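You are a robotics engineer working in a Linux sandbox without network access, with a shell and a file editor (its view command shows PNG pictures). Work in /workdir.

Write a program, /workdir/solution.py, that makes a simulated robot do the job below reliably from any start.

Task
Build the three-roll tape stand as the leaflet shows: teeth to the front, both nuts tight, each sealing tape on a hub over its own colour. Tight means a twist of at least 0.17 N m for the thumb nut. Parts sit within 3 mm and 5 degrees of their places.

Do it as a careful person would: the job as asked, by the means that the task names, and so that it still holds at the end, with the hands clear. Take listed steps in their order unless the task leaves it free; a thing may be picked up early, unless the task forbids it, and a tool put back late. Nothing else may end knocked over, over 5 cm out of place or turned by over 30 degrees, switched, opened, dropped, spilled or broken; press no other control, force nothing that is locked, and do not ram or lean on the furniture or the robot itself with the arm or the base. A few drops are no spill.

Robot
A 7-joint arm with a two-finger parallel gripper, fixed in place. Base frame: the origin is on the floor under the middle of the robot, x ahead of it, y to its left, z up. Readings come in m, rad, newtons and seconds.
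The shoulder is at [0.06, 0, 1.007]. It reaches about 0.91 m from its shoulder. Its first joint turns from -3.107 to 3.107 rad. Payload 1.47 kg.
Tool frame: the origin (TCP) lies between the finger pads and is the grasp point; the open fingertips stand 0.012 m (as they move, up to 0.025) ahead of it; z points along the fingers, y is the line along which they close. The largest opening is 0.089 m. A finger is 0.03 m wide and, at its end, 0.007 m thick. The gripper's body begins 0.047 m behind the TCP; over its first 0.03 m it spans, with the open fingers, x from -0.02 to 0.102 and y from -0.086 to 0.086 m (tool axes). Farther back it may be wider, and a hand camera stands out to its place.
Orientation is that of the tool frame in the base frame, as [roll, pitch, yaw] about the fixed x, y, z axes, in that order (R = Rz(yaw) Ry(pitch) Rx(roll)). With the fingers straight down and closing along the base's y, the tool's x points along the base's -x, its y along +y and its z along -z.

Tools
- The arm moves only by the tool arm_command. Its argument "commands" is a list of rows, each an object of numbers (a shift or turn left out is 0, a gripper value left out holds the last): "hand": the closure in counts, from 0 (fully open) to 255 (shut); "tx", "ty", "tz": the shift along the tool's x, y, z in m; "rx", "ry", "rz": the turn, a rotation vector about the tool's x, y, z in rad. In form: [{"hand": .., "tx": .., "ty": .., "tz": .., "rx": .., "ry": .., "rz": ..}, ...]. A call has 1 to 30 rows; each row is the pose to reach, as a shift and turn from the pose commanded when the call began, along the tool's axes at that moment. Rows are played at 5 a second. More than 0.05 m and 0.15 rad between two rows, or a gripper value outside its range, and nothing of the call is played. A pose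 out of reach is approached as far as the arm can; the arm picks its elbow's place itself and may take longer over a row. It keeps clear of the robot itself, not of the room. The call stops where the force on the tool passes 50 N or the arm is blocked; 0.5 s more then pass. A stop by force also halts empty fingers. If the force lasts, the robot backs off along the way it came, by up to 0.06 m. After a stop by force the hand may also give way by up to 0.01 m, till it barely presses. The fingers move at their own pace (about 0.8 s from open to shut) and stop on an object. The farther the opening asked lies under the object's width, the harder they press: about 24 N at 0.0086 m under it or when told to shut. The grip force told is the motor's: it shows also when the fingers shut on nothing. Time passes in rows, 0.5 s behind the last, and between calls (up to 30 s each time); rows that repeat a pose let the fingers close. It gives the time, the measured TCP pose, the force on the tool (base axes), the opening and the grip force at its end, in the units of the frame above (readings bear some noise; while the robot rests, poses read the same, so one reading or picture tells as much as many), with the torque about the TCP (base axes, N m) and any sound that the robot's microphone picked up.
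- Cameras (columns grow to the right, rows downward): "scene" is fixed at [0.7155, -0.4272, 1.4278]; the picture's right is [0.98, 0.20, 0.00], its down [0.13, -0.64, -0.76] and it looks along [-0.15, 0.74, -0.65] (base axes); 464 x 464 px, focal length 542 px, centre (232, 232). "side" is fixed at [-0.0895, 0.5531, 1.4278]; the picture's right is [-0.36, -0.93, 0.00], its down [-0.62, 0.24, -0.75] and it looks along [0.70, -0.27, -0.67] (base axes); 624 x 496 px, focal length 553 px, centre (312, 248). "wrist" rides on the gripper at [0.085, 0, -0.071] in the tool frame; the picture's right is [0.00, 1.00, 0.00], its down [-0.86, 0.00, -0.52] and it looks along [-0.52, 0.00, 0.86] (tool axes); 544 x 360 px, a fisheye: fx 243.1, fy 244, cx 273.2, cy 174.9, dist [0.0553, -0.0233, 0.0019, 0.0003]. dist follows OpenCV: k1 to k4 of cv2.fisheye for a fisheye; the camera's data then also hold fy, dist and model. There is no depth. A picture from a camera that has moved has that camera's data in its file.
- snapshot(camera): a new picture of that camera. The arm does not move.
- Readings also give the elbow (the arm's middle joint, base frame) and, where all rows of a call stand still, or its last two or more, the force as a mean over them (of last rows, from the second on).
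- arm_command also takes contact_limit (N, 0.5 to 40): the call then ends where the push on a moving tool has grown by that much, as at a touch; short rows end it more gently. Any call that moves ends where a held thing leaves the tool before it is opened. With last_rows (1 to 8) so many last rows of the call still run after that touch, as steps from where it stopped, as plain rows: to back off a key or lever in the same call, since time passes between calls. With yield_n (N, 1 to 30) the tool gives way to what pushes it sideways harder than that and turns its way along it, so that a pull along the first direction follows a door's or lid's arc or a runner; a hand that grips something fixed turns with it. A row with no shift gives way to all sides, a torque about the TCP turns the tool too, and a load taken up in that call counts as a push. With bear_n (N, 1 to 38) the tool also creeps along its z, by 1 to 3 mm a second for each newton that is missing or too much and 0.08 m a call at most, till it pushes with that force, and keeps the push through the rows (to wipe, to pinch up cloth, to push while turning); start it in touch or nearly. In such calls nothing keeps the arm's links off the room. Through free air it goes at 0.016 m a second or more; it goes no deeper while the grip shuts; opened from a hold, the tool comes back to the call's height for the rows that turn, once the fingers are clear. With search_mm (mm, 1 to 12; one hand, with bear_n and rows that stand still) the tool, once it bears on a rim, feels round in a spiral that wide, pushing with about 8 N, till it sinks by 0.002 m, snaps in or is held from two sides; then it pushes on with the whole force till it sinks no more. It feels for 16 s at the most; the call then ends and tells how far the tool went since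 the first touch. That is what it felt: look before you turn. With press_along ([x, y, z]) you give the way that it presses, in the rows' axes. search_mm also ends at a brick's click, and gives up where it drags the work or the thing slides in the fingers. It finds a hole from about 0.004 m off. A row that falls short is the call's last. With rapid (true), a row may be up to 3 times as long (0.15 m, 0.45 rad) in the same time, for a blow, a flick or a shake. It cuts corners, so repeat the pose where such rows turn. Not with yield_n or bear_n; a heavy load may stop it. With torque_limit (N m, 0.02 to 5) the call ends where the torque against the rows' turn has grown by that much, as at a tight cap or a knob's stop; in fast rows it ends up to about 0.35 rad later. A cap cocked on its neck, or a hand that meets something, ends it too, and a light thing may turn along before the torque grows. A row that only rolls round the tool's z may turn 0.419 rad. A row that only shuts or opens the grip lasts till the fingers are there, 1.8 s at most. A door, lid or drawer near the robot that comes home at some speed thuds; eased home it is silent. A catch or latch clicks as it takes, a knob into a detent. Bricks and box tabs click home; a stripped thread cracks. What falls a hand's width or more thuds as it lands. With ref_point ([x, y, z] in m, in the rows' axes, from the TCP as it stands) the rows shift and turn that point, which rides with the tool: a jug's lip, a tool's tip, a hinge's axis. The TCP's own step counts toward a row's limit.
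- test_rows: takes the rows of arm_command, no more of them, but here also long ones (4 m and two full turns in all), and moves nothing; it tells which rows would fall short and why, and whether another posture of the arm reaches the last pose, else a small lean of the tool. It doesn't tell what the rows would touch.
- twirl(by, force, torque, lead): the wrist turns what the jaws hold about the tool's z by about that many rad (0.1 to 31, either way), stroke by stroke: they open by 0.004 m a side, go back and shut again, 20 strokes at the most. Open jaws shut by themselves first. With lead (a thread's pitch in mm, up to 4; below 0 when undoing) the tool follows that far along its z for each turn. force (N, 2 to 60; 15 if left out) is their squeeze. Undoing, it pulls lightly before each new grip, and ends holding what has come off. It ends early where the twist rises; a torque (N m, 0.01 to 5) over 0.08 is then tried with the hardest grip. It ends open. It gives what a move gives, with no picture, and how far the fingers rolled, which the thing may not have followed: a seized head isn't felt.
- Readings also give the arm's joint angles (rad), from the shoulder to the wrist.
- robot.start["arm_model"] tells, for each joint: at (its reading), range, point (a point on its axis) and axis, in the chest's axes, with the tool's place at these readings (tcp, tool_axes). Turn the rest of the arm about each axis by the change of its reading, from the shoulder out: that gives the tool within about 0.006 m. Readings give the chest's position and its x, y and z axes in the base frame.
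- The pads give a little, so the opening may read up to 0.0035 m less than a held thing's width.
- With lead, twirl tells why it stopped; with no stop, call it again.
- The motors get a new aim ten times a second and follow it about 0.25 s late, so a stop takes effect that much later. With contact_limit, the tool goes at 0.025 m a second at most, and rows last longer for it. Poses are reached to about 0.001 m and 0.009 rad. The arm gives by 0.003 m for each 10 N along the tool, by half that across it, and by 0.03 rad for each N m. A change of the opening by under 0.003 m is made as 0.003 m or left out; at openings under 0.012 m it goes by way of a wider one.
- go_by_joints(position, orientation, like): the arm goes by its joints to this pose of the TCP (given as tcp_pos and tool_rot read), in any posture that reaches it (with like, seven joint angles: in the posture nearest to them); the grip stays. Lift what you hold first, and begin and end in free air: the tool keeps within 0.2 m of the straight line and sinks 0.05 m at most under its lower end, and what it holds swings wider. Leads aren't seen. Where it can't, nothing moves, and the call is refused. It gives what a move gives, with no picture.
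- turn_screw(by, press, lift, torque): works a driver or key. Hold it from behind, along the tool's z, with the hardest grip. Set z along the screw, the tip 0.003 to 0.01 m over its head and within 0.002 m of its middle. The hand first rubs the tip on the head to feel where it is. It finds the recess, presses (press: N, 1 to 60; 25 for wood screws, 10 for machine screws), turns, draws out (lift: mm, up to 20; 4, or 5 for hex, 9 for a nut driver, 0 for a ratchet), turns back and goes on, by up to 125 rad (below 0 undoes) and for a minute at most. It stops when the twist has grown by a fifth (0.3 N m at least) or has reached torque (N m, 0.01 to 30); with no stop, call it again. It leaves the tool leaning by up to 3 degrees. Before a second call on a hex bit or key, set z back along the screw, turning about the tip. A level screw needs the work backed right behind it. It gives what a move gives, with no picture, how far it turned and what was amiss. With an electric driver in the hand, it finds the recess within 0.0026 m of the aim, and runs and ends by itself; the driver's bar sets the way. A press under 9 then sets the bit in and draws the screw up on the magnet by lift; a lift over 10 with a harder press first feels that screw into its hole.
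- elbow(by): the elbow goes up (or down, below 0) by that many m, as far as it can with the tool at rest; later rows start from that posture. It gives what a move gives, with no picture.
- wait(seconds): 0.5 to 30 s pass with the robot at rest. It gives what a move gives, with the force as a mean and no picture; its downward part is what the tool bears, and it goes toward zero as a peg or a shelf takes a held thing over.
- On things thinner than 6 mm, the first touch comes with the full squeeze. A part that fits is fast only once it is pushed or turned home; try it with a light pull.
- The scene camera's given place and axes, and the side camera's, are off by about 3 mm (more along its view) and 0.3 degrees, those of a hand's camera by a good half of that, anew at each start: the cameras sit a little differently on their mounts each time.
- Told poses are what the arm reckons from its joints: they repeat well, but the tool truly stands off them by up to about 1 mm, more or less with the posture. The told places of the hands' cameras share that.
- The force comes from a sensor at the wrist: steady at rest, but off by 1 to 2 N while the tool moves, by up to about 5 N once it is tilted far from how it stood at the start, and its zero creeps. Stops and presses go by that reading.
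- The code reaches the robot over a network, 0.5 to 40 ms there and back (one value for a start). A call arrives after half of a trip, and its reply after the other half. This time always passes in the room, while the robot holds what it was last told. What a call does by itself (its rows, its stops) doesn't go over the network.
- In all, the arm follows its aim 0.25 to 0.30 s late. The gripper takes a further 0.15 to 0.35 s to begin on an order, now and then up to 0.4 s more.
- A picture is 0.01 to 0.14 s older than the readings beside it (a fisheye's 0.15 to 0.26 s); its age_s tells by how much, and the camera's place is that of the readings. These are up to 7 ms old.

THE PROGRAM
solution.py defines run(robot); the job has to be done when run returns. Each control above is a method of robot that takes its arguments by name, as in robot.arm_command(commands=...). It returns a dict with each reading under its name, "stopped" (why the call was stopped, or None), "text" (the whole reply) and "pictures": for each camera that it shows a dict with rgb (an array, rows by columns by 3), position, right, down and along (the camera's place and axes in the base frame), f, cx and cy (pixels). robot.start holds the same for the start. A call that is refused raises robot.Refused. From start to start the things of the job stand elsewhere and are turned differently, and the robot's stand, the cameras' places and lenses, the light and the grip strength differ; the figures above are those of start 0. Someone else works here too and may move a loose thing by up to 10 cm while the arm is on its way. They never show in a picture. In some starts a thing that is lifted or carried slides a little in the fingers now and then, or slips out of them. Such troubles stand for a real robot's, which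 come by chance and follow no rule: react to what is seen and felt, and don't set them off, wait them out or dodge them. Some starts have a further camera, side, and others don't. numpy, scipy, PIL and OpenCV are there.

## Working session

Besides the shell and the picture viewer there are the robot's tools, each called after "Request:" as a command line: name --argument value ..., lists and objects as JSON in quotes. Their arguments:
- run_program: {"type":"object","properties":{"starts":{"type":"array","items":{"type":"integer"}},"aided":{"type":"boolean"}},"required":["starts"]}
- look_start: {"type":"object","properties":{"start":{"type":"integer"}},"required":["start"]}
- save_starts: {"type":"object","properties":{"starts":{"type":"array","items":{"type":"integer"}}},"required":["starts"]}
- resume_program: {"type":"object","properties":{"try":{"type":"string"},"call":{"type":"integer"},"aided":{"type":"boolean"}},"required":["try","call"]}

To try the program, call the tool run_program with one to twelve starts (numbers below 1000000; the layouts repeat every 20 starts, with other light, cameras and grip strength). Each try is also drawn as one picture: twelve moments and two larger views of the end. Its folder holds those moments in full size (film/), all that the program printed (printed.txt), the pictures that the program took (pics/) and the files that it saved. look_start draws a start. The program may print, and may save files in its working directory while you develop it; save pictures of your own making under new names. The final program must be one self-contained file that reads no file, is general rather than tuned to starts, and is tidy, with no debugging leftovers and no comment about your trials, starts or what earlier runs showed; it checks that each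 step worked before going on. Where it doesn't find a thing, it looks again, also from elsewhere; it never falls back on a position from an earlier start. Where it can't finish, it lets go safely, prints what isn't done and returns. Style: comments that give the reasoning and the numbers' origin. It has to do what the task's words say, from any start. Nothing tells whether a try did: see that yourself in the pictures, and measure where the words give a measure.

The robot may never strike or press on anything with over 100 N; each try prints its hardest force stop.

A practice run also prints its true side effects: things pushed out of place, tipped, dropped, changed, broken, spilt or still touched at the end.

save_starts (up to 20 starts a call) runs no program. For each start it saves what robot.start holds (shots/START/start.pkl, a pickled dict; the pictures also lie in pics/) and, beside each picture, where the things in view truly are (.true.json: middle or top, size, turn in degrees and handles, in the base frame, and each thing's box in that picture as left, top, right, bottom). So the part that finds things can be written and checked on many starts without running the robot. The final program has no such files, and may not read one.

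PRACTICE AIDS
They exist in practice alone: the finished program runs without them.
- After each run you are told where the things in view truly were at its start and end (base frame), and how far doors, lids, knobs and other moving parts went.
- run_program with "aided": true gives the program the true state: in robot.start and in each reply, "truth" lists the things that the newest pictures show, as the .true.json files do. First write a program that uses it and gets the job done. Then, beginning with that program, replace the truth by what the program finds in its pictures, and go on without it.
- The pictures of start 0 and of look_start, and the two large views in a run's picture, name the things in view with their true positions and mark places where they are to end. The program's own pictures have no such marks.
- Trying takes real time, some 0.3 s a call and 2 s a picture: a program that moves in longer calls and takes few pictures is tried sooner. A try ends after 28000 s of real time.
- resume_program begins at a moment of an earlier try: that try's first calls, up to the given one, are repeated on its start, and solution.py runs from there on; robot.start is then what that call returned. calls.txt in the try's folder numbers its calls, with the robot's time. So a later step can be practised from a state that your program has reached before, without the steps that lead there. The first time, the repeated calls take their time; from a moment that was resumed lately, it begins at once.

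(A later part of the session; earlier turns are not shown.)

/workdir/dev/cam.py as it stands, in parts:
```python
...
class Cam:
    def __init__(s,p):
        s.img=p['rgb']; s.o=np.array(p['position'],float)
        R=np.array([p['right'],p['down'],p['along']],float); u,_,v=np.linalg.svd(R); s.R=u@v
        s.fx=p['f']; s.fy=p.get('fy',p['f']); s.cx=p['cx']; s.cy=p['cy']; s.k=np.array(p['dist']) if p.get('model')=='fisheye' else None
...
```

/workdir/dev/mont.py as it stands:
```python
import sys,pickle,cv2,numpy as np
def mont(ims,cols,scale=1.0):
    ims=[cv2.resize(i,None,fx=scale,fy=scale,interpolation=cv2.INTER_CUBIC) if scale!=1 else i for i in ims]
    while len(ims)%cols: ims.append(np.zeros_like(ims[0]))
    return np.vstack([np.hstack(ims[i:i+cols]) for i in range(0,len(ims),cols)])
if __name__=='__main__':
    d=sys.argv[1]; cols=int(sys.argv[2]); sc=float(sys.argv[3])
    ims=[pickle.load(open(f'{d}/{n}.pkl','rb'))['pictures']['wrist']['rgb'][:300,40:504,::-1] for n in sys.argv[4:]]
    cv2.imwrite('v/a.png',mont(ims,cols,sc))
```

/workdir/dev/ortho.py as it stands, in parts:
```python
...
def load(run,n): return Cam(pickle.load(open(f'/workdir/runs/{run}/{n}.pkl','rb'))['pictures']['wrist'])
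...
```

View /workdir/v/a.png

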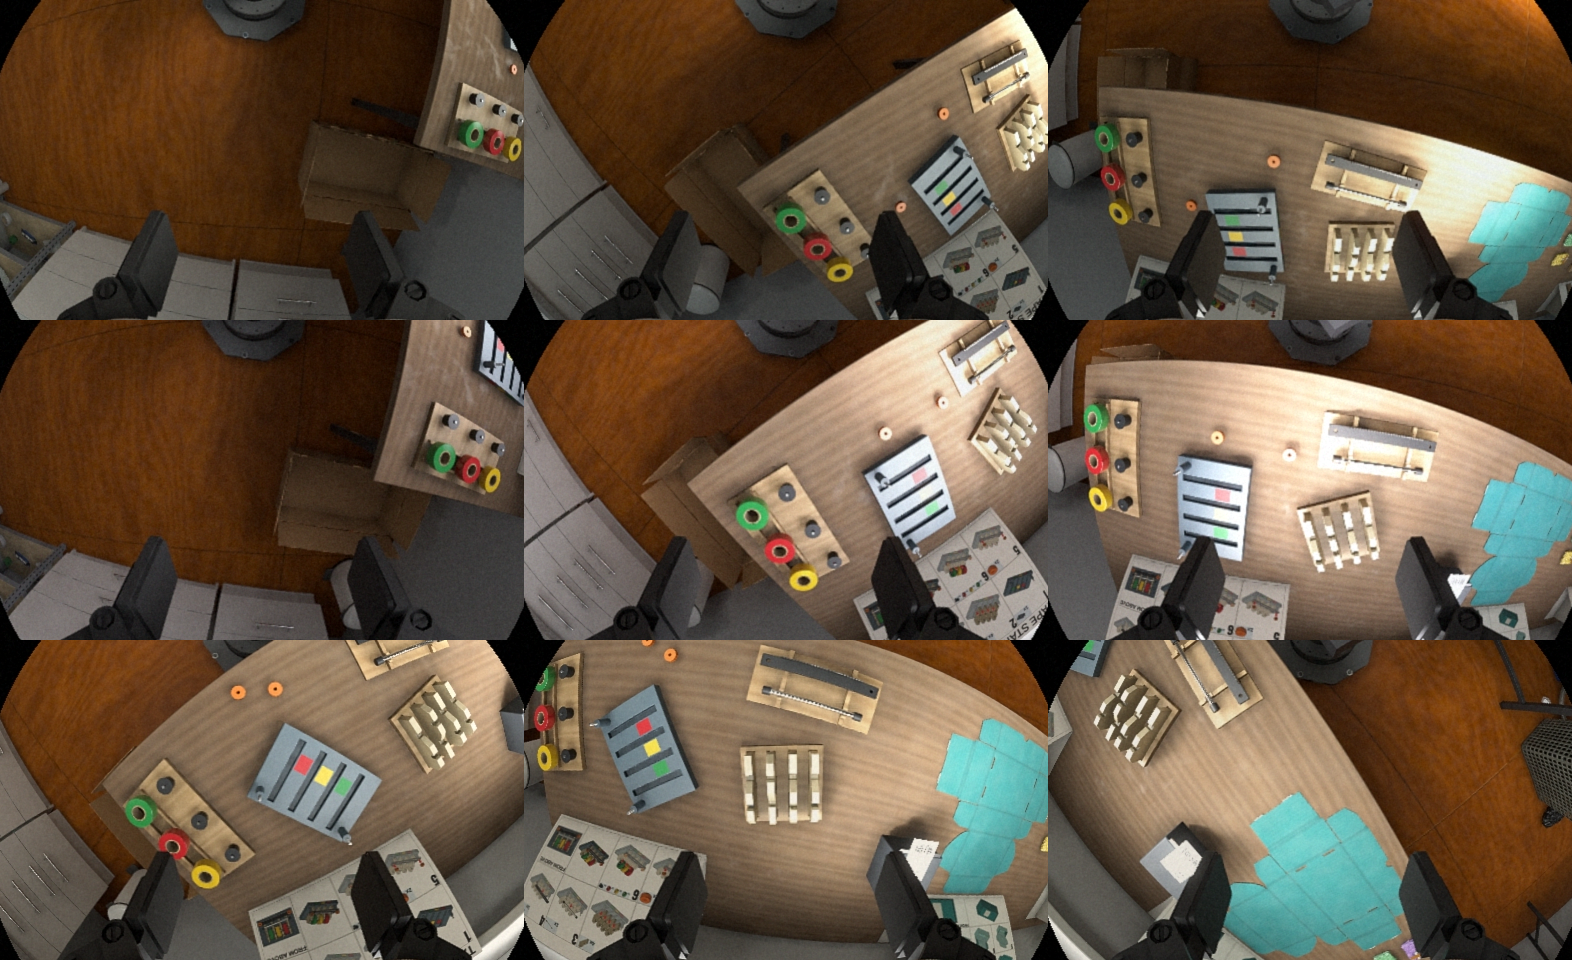

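```bash
cd /workdir; mkdir -p src; cat > src/a_head.py <<'EOF'
"""Builds the three-roll tape stand: plates, guide rod, tear bar, nuts, rolls on hubs.

All parts are found with the wrist camera by matching edge models of them, since sunlight
can bleach their colours. Lengths are in mm throughout; only class Arm speaks metres.
A pose is a 4 x 4 matrix in the robot's base frame.
"""
import itertools

import cv2
import numpy as np
from scipy.optimize import least_squares
from scipy.spatial import ConvexHull
from scipy.spatial.transform import Rotation

X, Y, Z = np.eye(3)
DEG = np.pi / 180


class Trouble(Exception):
    """A step did not work out."""


# ---------------------------------------------------------------- poses

def shift(x=0.0, y=0.0, z=0.0):
    pose = np.eye(4)
    pose[:3, 3] = x, y, z
    return pose


def turn(axis, angle):
    pose = np.eye(4)
    pose[:3, :3] = Rotation.from_rotvec(np.asarray(axis) * angle).as_matrix()
    return pose


def nudge(step):
    """The pose for a shift and a rotation vector, six numbers in all."""
    return shift(*step[:3]) @ turn(step[3:], 1.0)


def gap(a, b):
    """Shift and rotation vector from pose a to pose b, along a's axes."""
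    rel = inv(a) @ b
    return np.r_[rel[:3, 3], Rotation.from_matrix(rel[:3, :3]).as_rotvec()]


def inv(pose):
    return np.linalg.inv(pose)


def place(pose, points):
    return np.asarray(points, float) @ pose[:3, :3].T + pose[:3, 3]


def heading(pose):
    return np.arctan2(pose[1, 0], pose[0, 0])


def apart(a, b):
    """Level distance between two poses."""
    return np.linalg.norm(a[:2, 3] - b[:2, 3])


def unit(v):
    return v / (np.linalg.norm(v, axis=-1, keepdims=True) + 1e-12)


DOWN = turn(X, np.pi)  # fingers straight down, the camera's side toward +x

EOF
cat > src/b_shapes.py <<'EOF'

# ---------------------------------------------------------------- models of the parts

class Shape:
    """A part as sampled edges, to match in pictures, and convex solids, which hide and collide."""

    def __init__(self, name, step=4.0):
        self.name, self.step = name, step
        self.points, self.tangents = np.zeros((0, 3)), np.zeros((0, 3))
        self.barrels, self.solids = [], []
        self.corners = np.zeros((0, 3))

    def line(self, a, b):
        a, b = np.array(a, float), np.array(b, float)
        n = max(1, round(np.linalg.norm(b - a) / self.step))
        self.points = np.vstack([self.points, a + np.outer((np.arange(n) + 0.5) / n, b - a)])
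        self.tangents = np.vstack([self.tangents, np.tile(unit(b - a), (n, 1))])

    def path(self, corners):
        for a, b in zip(corners, corners[1:]):
            self.line(a, b)

    def rectangle(self, x, y, z, wide, deep):
        self.path([(x + i * wide / 2, y + j * deep / 2, z)
                   for i, j in ((1, 1), (1, -1), (-1, -1), (-1, 1), (1, 1))])

    @staticmethod
    def spokes(axis, n):
        u = unit(np.cross(axis, Y))
        angles = np.arange(n) * 2 * np.pi / n
        return np.outer(np.cos(angles), u) + np.outer(np.sin(angles), np.cross(axis, u))

    def ring(self, centre, radius, axis=Z):
        spokes = self.spokes(axis, max(10, round(2 * np.pi * radius / self.step)))
        self.points = np.vstack([self.points, centre + radius * spokes])
        self.tangents = np.vstack([self.tangents, np.cross(axis, spokes)])

    def solid(self, corners):
        self.corners = np.vstack([self.corners, corners])
        self.solids.append(np.unique(ConvexHull(corners).equations.round(6), axis=0))

    def block(self, xs, ys, zs):
        self.solid(list(itertools.product(xs, ys, zs)))

    def barrel(self, a, b, radius, outlined=True):
        a, b = np.array(a, float), np.array(b, float)
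        rim = radius * self.spokes(unit(b - a), 16)
        self.solid(np.vstack([a + rim, b + rim]))
        if outlined:
            self.barrels.append((a, b, radius))

    def hides(self, eye, points):
        """Which points a solid hides from the eye. Solids shrink by 0.3 mm to spare their own edges."""
        hidden = np.zeros(len(points), bool)
        for planes in self.solids:
            room = -(planes[:, :3] @ eye + planes[:, 3] + 0.3)
            rate = (points - eye) @ planes[:, :3].T
            cross = room / np.where(rate == 0, 1e-9, rate)
            enter = np.where(rate < 0, cross, 0).max(1).clip(0)
            hidden |= enter < np.where(rate >= 0, cross, 1).min(1).clip(max=1)
        return hidden

    def clearance(self, points):
        """About how far the nearest of the points stays outside the solids."""
        return min((points @ planes[:, :3].T + planes[:, 3]).max(1).min() for planes in self.solids)

    def outline(self, eye):
        """Points and tangents of the edges and barrel contours that the eye sees."""
        points, tangents = [self.points], [self.tangents]
        for a, b, radius in self.barrels:
            along = unit(b - a)
            out = eye - a - along * ((eye - a) @ along)
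            lean = min(radius / (np.linalg.norm(out) + 1e-9), 1.0)
            n = max(1, round(np.linalg.norm(b - a) / self.step))
            for side in (-1, 1):
                rim = lean * unit(out) + side * np.sqrt(1 - lean ** 2) * np.cross(along, unit(out))
                points.append(a + radius * rim + np.outer((np.arange(n) + 0.5) / n, b - a))
                tangents.append(np.tile(along, (n, 1)))
        points, tangents = np.vstack(points), np.vstack(tangents)
        seen = ~self.hides(eye, points)
        return points[seen], tangents[seen]


# Sizes were measured on the kit. The base's axes: x to the right, y to the back, z up from the desk.
BASE_TOP, SLOT_FLOOR, POST_TOP, STUD_TOP = 23.0, 13.0, 57.0, 79.0
SLOTS = (-63.0, -21.0, 21.0, 63.0)
BAYS = (-42.0, 0.0, 42.0)
STUD_X, STUD_Y = 88.0, -50.0
ROD_Y, ROD_Z = -22.0, SLOT_FLOOR + 38.0      # the rod's axis in the plates' front notches
AXLE_Y, AXLE_Z = 24.0, SLOT_FLOOR + 45.5     # a hub's axis in their rear notches


def base_shape():
    s = Shape("base", 5.0)
    s.rectangle(0, 0, BASE_TOP, 208, 144)
    s.block((-104, 104), (-72, 72), (0, BASE_TOP))
    for x in SLOTS:
        s.rectangle(x, 0, BASE_TOP, 13, 121.3)
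    s.step = 3.0
    for x in BAYS:
        s.rectangle(x, AXLE_Y, BASE_TOP, 24, 30)
    for x in (-STUD_X, STUD_X):
        s.barrel((x, STUD_Y, BASE_TOP), (x, STUD_Y, POST_TOP), 8)
        s.ring((x, STUD_Y, POST_TOP), 8)
        s.barrel((x, STUD_Y, POST_TOP), (x, STUD_Y, STUD_TOP), 3, outlined=False)
    return s


def plate_shape():
    """Origin in the middle of the lower edge, axes as the base's once the plate stands in it."""
    s = Shape("cheek plate", 3.0)
    front = [(-60, 44), (-29, 44), (-26.4, 40), (-26.4, 34)]
    middle = [(-17.6, 34), (-17.6, 41), (0, 56), (18, 56), (20.5, 52), (20.5, 42.5)]
    rear = [(27.5, 42.5), (27.5, 52), (30, 56), (48, 56), (60, 40)]
    profile = [(-60, 10)] + front + middle + rear + [(60, 10)]
    for x in (-6, 6):
        s.path([(x, y, z) for y, z in profile])
    for y, z in profile[1:-1]:
        s.line((-6, y, z), (6, y, z))
    for piece in (front, middle, rear, [(-60, 34), (60, 34)], [(20, 42.5), (28, 42.5)]):
        s.solid([(x, y, h) for x in (-6, 6) for y, z in piece for h in (0, z)])
    return s


def rod_shape():
    """Origin in the middle, x along it. The chromed shaft mirrors the room, so the caps count most."""
    s = Shape("guide rod", 2.0)
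    for side in (-1, 1):
        s.barrel(side * 71 * X, side * 85 * X, 7)
        s.ring(side * 71 * X, 7, X)
        s.ring(side * 85 * X, 7, X)
    s.barrel(-71 * X, 71 * X, 4, outlined=False)
    s.step = 6.0
    for side in (-1, 1):
        s.line((-68, side * 4.1, 0), (68, side * 4.1, 0))
    return s


def bar_shape():
    """Origin in the middle of the underside, x along it, the toothed blade along the -y edge."""
    s = Shape("tear bar", 4.0)
    s.line((-100, 10, 8), (100, 10, 8))
    s.line((-73, -9.5, 14), (73, -9.5, 14))
    s.rectangle(0, 0, 0, 200, 20)
    s.step = 2.0
    for side in (-1, 1):
        s.path([(side * 75, -10, 8), (side * 100, -10, 8), (side * 100, 10, 8)])
        s.ring((side * STUD_X, 0, 8), 3.2)
    s.block((-100, 100), (-10, 10), (0, 8))
    s.block((-73, 73), (-10, -9), (0, 14))
    return s


def nut_shape():
    """Origin in the middle of the underside."""
    s = Shape("thumb nut", 2.0)
    s.barrel(0 * Z, 14 * Z, 11.8)
    s.ring(14 * Z, 11.8)
    s.ring(14 * Z, 3)
    s.ring(0 * Z, 11.8)
    return s


def hub_shape():
    """Origin on the axis under the flange, z toward the flange's side."""
    s = Shape("roll hub", 2.0)
    s.ring(1.5 * Z, 15.5)
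    s.barrel(0 * Z, 1.5 * Z, 15.5, outlined=False)
    s.barrel(-24 * Z, 0 * Z, 12)
    s.ring(-24 * Z, 12)
    s.barrel(-32 * Z, 8 * Z, 3, outlined=False)
    return s


def tape_shape():
    """Origin in the middle of the upper face, where a hub's flange comes to lie."""
    s = Shape("sealing tape", 3.0)
    s.barrel(-24 * Z, 0 * Z, 29)
    s.ring(-24 * Z, 29)
    s.ring(0 * Z, 29)
    s.ring(0 * Z, 12.8)
    return s


def rack_shape():
    """The board with all four plates, by the edges that are alike whichever way round they stand."""
    s = Shape("plate rack", 4.0)
    s.rectangle(0, 0, 14, 144, 140)
    for x in (-54, -18, 18, 54):
        s.rectangle(x, 0, 55, 12, 108)
    return s


def leaflet_shape():
    """Origin in the middle of the lower edge; the sheet leans back by 30 degrees toward +y."""
    s = Shape("leaflet", 6.0)
    up = np.array([0, np.sin(30 * DEG), np.cos(30 * DEG)])
    left, right = -209 * X, 209 * X
    s.path([left, right, right + 304 * up, left + 304 * up, left])
    s.solid([end + lift for end in (left, right) for lift in (0 * up, 304 * up, 152 * Y)])
    return s


def tip_reach(width):
    """How far the fingertips stand ahead of the TCP: they swing on links 55 mm long (12 to 25 mm)."""
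    return np.sqrt(55 ** 2 - (width / 2 - 9) ** 2) - 29.8


def pads_shape(width):
    """The edges of the two finger pads that face the wrist camera, in the tool frame."""
    s = Shape("pads", 1.5)
    tip, half = tip_reach(width) - 1.5, 14.6
    for side in (-1, 1):
        inner, outer = side * width / 2, side * (width / 2 + 7)
        s.line((-half, inner, tip - 32), (-half, inner, tip - 3))
        s.line((-half + 3, inner, tip), (half - 3, inner, tip))
        s.line((half, outer, tip - 3), (half, outer, tip - 15))
    return s


def fingers_shape(width):
    """Pads, brackets and links, a little oversize, as far as they hide things from the camera."""
    s = Shape("fingers")
    tip, half = tip_reach(width), width / 2
    for side in (-1, 1):
        s.block((-16.5, 16.5), (side * (half - 0.8), side * (half + 8.5)), (tip - 42, tip + 0.5))
        s.block((-12, 12), (side * half, side * (half + 15)), (tip - 50, tip - 13))
        s.solid([(x, side * y, z) for x in (-18, 18)
                 for y, z in ((half, tip - 38), (half + 19, tip - 38), (half + 45, tip - 62), (0, -70), (70, -70))])
    return s


BASE, PLATE, ROD, BAR = base_shape(), plate_shape(), rod_shape(), bar_shape()
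NUT, HUB, TAPE, RACK, LEAFLET = nut_shape(), hub_shape(), tape_shape(), rack_shape(), leaflet_shape()

EOF
cat > src/c_vision.py <<'EOF'

# ---------------------------------------------------------------- seeing

class View:
    """A wrist picture. `mount` corrects the camera's told pose and is shared by all views."""

    def __init__(self, picture, tool, width, mount):
        self.rgb = picture["rgb"]
        self.smooth = cv2.GaussianBlur(self.rgb.astype(np.float32), (0, 0), 0.7)
        self.tool, self.width, self.mount = tool, width, mount
        self.fingers = fingers_shape(width)
        self.told = shift(*1000 * np.asarray(picture["position"]))
        axes = np.column_stack([picture["right"], picture["down"], picture["along"]])
        self.told[:3, :3] = Rotation.from_matrix(axes).as_matrix()
        self.focal = np.array([picture["f"], picture["fy"]])
        self.centre = np.array([picture["cx"], picture["cy"]])
        self.dist = np.r_[np.asarray(picture["dist"])[::-1], 1.0]

    @property
    def camera(self):
        return self.told @ self.mount

    def project(self, points, camera=None):
        """Pixels of points, by OpenCV's fisheye model."""
        local = place(inv(self.camera if camera is None else camera), points)
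        radius = np.hypot(local[..., 0], local[..., 1]) + 1e-9
        angle = np.arctan2(radius, local[..., 2]).clip(max=1.5)
        scale = angle * np.polyval(self.dist, angle ** 2) / radius
        return self.centre + self.focal * local[..., :2] * scale[..., None]

    def in_frame(self, pixels):
        """Inside the lens's circle and above the gripper's body, which fills the last 45 rows."""
        rows = pixels[..., 1]
        return ((np.linalg.norm(pixels - self.centre, axis=-1) < 1.05 * self.focal[0])
                & (rows > 4) & (rows < len(self.rgb) - 48))

    def sees(self, points, others=()):
        """Which points are in the frame and hidden neither by the fingers nor by other parts."""
        seen = self.in_frame(self.project(points))
        for shape, pose in [(self.fingers, self.tool), *others]:
            back = inv(pose)
            seen[seen] = ~shape.hides(place(back, self.camera[:3, 3]), place(back, points[seen]))
        return seen

    def sample(self, pixels):
        pixels = pixels.astype(np.float32)
        return cv2.remap(self.smooth, pixels[..., 0], pixels[..., 1], cv2.INTER_CUBIC)

    def match(self, shape, pose, reach, others=()):
        """Looks across each visible model edge, `reach` pixels each way, for an edge in the picture.

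        Returns the model points, the normals and pixels of what was found, and weights from 0 to 1.
        """
        points, tangents = shape.outline(place(inv(pose), self.camera[:3, 3]))
        if shape.name != "pads":
            seen = self.sees(place(pose, points), others)
            points, tangents = points[seen], tangents[seen]
        if not len(points):
            return points, np.zeros((0, 2)), np.zeros((0, 2)), np.zeros(0)
        pixels = self.project(place(pose, points))
        along = unit(self.project(place(pose, points + 0.1 * tangents)) - pixels)
        normals = along[:, ::-1] * (1, -1)
        offsets = np.arange(-reach - 1, reach + 1.01, 0.25)
        across = pixels[:, None] + normals[:, None] * offsets[:, None]
        strips = [self.sample(across + k * along[:, None]) for k in (-1.2, 0, 1.2)]
        profile = np.mean(strips, 0)
        level = profile.mean(2)[:, 2:-2] + 25
        slope = np.linalg.norm(profile[:, 4:] - profile[:, :-4], axis=2)
        # An edge that merely crosses the model's changes the picture along it as well.
        drift = np.linalg.norm(strips[2] - strips[0], axis=2)[:, 2:-2] / 2.4
        contrast = (slope - drift).clip(0) / level
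        weight = (contrast ** 2 / (contrast ** 2 + 0.045 ** 2))[:, 1:-1]
        peak = (slope[:, 1:-1] >= slope[:, 2:]) & (slope[:, 1:-1] >= slope[:, :-2])
        offsets = offsets[3:-3]
        merit = peak * weight * (0.6 + contrast[:, 1:-1].clip(max=0.4)) * np.exp(-(offsets / reach) ** 2)
        i, best = np.arange(len(points)), merit.argmax(1)
        a, b, c = slope[i, best], slope[i, best + 1], slope[i, best + 2]
        found = offsets[best] + 0.125 * ((a - c) / np.minimum(a - 2 * b + c, -1e-6)).clip(-1, 1)
        return points, normals, pixels + normals * found[:, None], (peak * weight)[i, best]

    def misses(self, pose, matches, camera=None):
        """How many pixels the matched model points lie beside their edges."""
        points, normals, found, _ = matches
        return ((self.project(place(pose, points), camera) - found) * normals).sum(1)

    def edge_map(self, centre, height, half, cell):
        """Edge directions (as doubled angles) on a level plane, and the weight of each cell."""
        ticks = np.arange(-half, half + 1) * cell
        xs, ys = np.meshgrid(centre[0] + ticks, centre[1] + ticks)
        points = np.dstack([xs, ys, np.full_like(xs, height)])
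        tone = np.log(self.sample(self.project(points)).clip(0) + 25)
        dx, dy = (cv2.Sobel(tone, cv2.CV_32F, *order, scale=0.125) for order in ((1, 0), (0, 1)))
        doubled = np.dstack([(dx * dx - dy * dy).sum(2), 2 * (dx * dy).sum(2)])
        sight = points - self.camera[:3, 3]
        footprint = np.linalg.norm(sight, axis=2) / self.focal[0]
        faint = 0.06 * np.minimum(cell / footprint, 1.5)
        edges = doubled / ((dx * dx + dy * dy).sum(2) + faint ** 2)[..., None]
        coarse = points[::3, ::3]
        seen = self.sees(coarse.reshape(-1, 3)).reshape(coarse.shape[:2]).astype(np.uint8)
        seen = cv2.resize(cv2.erode(seen, np.ones((2, 2))), xs.shape, interpolation=cv2.INTER_NEAREST)
        # Near and steep views show a level edge best.
        return edges, seen * (unit(sight)[..., 2] / footprint) ** 2


def search(views, shape, rest, centre, radius, yaws, cell, count):
    """The likeliest poses of a part within `radius` of `centre`: `rest`, turned by a yaw and shifted.

    The level edges that show from above are correlated with the pictures, each at its own height.
    """
    points, tangents = shape.outline(place(inv(rest), (0, 0, 1e5)))
    points, tangents = place(rest, points), tangents @ rest[:3, :3].T
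    level = abs(tangents[:, 2]) < 0.3
    points, tangents = points[level], tangents[level]
    size = int(np.linalg.norm(points[:, :2], axis=1).max() / cell) + 2
    span = int(radius / cell)
    layers = []
    storeys = np.round((points[:, 2] - points[:, 2].max()) / (2 * cell))
    for storey in np.unique(storeys):
        chosen = storeys == storey
        maps = [view.edge_map(centre, points[chosen, 2].mean(), span + size, cell) for view in views]
        total = sum(weight for _, weight in maps) + 1e-9
        edges = sum(edges * weight[..., None] for edges, weight in maps) / total[..., None]
        layers.append((chosen, cv2.GaussianBlur(edges.astype(np.float32), (0, 0), 0.6)))
    best = np.full((2 * span + 1,) * 2, -1.0)
    best_yaw = np.zeros_like(best)
    for yaw in yaws:
        cells = np.round(place(turn(Z, yaw), points)[:, :2] / cell).astype(int) + size
        doubled = 2 * (np.arctan2(tangents[:, 1], tangents[:, 0]) + yaw)
        wanted = -np.column_stack([np.cos(doubled), np.sin(doubled)]) / len(points)
        score = 0
        for chosen, edges in layers:
            template = np.zeros((2 * size + 1, 2 * size + 1, 2), np.float32)
            np.add.at(template, (cells[chosen, 1], cells[chosen, 0]), wanted[chosen])
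            score = score + cv2.matchTemplate(edges, template, cv2.TM_CCORR)
        best_yaw[score > best] = yaw
        best = np.maximum(best, score)
    peaks = np.argwhere(best == cv2.dilate(best, np.ones((7, 7))))
    peaks = peaks[np.argsort(-best[tuple(peaks.T)])[:count]]
    return [shift(*(centre[:2] + cell * (peak[::-1] - span))) @ turn(Z, best_yaw[tuple(peak)]) @ rest
            for peak in peaks]


def refine(views, shape, pose, spread, others=(), reaches=(4, 2.5, 1.5, 1.5), axes=None):
    """Fits a pose to the edges in the views.

    `spread` says how far the given pose may be off (mm and rad, 0 for not at all) along and about
    the axes of the pose `axes`; these are the base frame's, at the part's origin, if left out.
    Returns the pose and its support: the share of the visible edges that the pictures bear out.
    """
    axes = shift(*pose[:3, 3]) if axes is None else axes
    spread = np.asarray(spread, float)
    free = np.eye(6)[spread > 0] * spread
    amounts, support = np.zeros(len(free)), 0.0

    def moved(by):
        return axes @ nudge(by @ free) @ inv(axes) @ pose

    for reach in reaches:
        matches = [view.match(shape, moved(amounts), reach, others) for view in views]
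        weights = np.concatenate([m[3] for m in matches])
        if len(weights) < 15:
            return pose, 0.0

        def misses(by):
            return np.concatenate([view.misses(moved(by), m) for view, m in zip(views, matches)])

        now = misses(amounts)
        slopes = np.column_stack([(misses(amounts + 1e-3 * e) - now) / 1e-3 for e in np.eye(len(free))])
        step = np.zeros(len(free))
        for _ in range(6):
            # Cauchy weights; neighbouring samples err alike, so each counts as good to a pixel.
            trust = weights / (1 + ((now + slopes @ step) / (0.3 * reach)) ** 2)
            step = -np.linalg.solve(slopes.T @ (slopes * trust[:, None]) + np.eye(len(free)),
                                    slopes.T @ (now * trust) + amounts)
        amounts = amounts + step
        support = np.mean(weights * np.exp(-((now + slopes @ step) / 0.9) ** 2))
    return moved(amounts), support

EOF
cat > dev/build.sh <<'EOF'
#!/bin/bash
cd /workdir; cat src/[a-z]_*.py > dev/main.py
EOF
chmod +x dev/build.sh; dev/build.sh
cat > dev/t1.py <<'EOF'
from main import *
import pickle,time
def view(f,mount=np.eye(4)):
    d=pickle.load(open(f,'rb'));s=d['state'];T=shift(*1000*np.array(s['tcp_pos']));T[:3,:3]=Rotation.from_euler('xyz',s['tool_rot']).as_matrix()
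    return View(d['pictures']['wrist'],T,s['width']*1000,mount)
if __name__=='__main__':
  for s in (4,13,9,18):
    V=[view(f'../runs/007_start{s}/survey{i}.pkl') for i in range(3)];T=pickle.load(open(f'../runs/007_start{s}/truth.pkl','rb'))
    c=np.array([500.,100]);rad=500
    for sh,name,z,yaws,n in ((BASE,'tape stand base',0,np.arange(0,360,4),3),(RACK,'cheek plate',0,np.arange(0,180,4),3),(BAR,'tear bar',16,np.arange(0,360,3),3),(ROD,'guide rod',20,np.arange(0,180,3),4),(NUT,'thumb nut',0,[0],8),(HUB,'roll hub',38,[0],8),(TAPE,'sealing tape',49,[0],6),(LEAFLET,'',0,np.arange(0,360,2),3)):
        t0=time.time();C=search(V,sh,shift(z=730+z),c,rad,np.array(yaws)*DEG,2.5,n);o=[]
        tr=np.array([t['centre'][:2] for t in T if t['name']==name])*1000
        if sh is RACK: tr=tr.mean(0)[None]
        for p in C:
            p,q=refine(V,sh,p,[5,5,1,0,0,.05],reaches=(2.5,1.5,1.5))
            o.append('%.2f/%.0f'%(q,np.linalg.norm(tr-p[:2,3],axis=1).min()) if len(tr) else '%.2f %s %.0f'%(q,p[:2,3].round(),heading(p)/DEG))
            if sh is BASE and len(o)==1:c=p[:2,3];rad=450
        print(s,sh.name,' '.join(o),'%.1fs'%(time.time()-t0))
EOF
cd dev; python3 t1.py
```

```text
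4 base 0.68/3 0.44/44 0.45/40 2.6s
4 plate rack 0.41/263 0.37/250 0.41/247 1.0s
4 tear bar 0.60/5 0.38/521 0.48/24 3.2s
4 guide rod 0.45/262 0.40/276 0.44/295 0.23/62 3.4s
4 thumb nut 0.64/3 0.57/2 0.45/489 0.50/383 0.34/124 0.40/187 0.41/130 0.31/241 0.3s
4 roll hub 0.32/79 0.22/77 0.36/79 0.56/3 0.36/463 0.58/4 0.30/558 0.63/3 0.2s
4 sealing tape 0.62/4 0.54/3 0.56/4 0.25/289 0.30/276 0.27/483 0.3s
4 leaflet 0.33 [220. 413.] -45 0.33 [241. 392.] -45 0.34 [144. 489.] -45 4.5s
13 base 0.74/2 0.54/42 0.45/42 2.5s
13 plate rack 0.35/267 0.28/270 0.32/266 1.0s
13 tear bar 0.65/2 0.38/137 0.37/164 3.4s
13 guide rod 0.33/330 0.40/347 0.31/305 0.38/380 3.6s
13 thumb nut 0.73/2 0.46/539 0.59/2 0.36/296 0.37/315 0.50/259 0.35/207 0.35/272 0.3s
13 roll hub 0.32/77 0.30/77 0.25/80 0.71/2 0.73/2 0.28/484 0.33/324 0.68/3 0.2s
13 sealing tape 0.71/2 0.62/2 0.66/2 0.27/493 0.18/73 0.21/631 0.3s
13 leaflet 0.57 [433.  59.] 135 0.55 [441.  50.] 135 0.57 [415.  77.] 135 4.9s
9 base 0.70/2 0.43/41 0.40/43 2.6s
9 plate rack 0.38/256 0.36/240 0.33/277 1.1s
9 tear bar 0.49/2 0.54/23 0.38/64 3.5s
9 guide rod 0.20/121 0.31/322 0.37/325 0.36/335 3.6s
9 thumb nut 0.56/2 0.54/2 0.48/613 0.37/248 0.35/298 0.30/161 0.30/328 0.30/294 0.3s
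9 roll hub 0.24/84 0.27/83 0.30/21 0.26/83 0.29/164 0.31/432 0.22/184 0.53/1 0.2s
9 sealing tape 0.69/2 0.60/1 0.60/1 0.25/430 0.33/191 0.23/75 0.3s
9 leaflet 0.40 [183. 377.] -45 0.38 [195. 365.] -45 0.39 [209. 351.] -45 4.6s
18 base 0.75/2 0.50/42 0.48/41 2.5s
18 plate rack 0.41/2 0.35/295 0.27/275 1.1s
18 tear bar 0.67/2 0.42/39 0.41/261 3.4s
18 guide rod 0.40/316 0.36/315 0.34/319 0.33/239 3.6s
18 thumb nut 0.69/3 0.74/2 0.51/322 0.57/304 0.37/216 0.29/373 0.35/176 0.39/245 0.3s
18 roll hub 0.44/76 0.29/79 0.81/2 0.78/3 0.51/76 0.78/4 0.37/203 0.36/212 0.2s
18 sealing tape 0.79/4 0.72/4 0.67/5 0.28/84 0.27/85 0.28/84 0.3s
18 leaflet 0.34 [ 248. -355.] -90 0.33 [ 248. -341.] -90 0.33 [ 248. -371.] -90 4.9s
```

```bash
cd /workdir/dev; cat > t2.py <<'EOF'
from t1 import *
from mont import mont
ims=[]
for s,i in ((4,2),(13,2),(9,2),(18,1)):
    v=view(f'../runs/007_start{s}/survey{i}.pkl');T=pickle.load(open(f'../runs/007_start{s}/truth.pkl','rb'))
    c=np.array([t['centre'][:2] for t in T if t['name'] in('cheek plate','guide rod','tear bar')]).mean(0)*1000
    t=np.arange(-190,190);xs,ys=np.meshgrid(c[0]+t,c[1]+t);P=np.dstack([xs,ys,0*xs+780])
    ims.append(v.sample(v.project(P)).clip(0,255).astype(np.uint8)[:,:,::-1])
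    e,w=v.edge_map(c,780,76,2.5);h=np.dstack([(np.arctan2(e[...,1],e[...,0])%(2*np.pi))*90/np.pi,255+0*w,255*np.hypot(e[...,0],e[...,1])*(w>0)]).astype(np.uint8)
    ims.append(cv2.resize(cv2.cvtColor(h,cv2.COLOR_HSV2BGR),(380,380),interpolation=0))
cv2.imwrite('../v/a.png',mont(ims,4))
EOF
python3 t2.py
```

```text
(no output)
```

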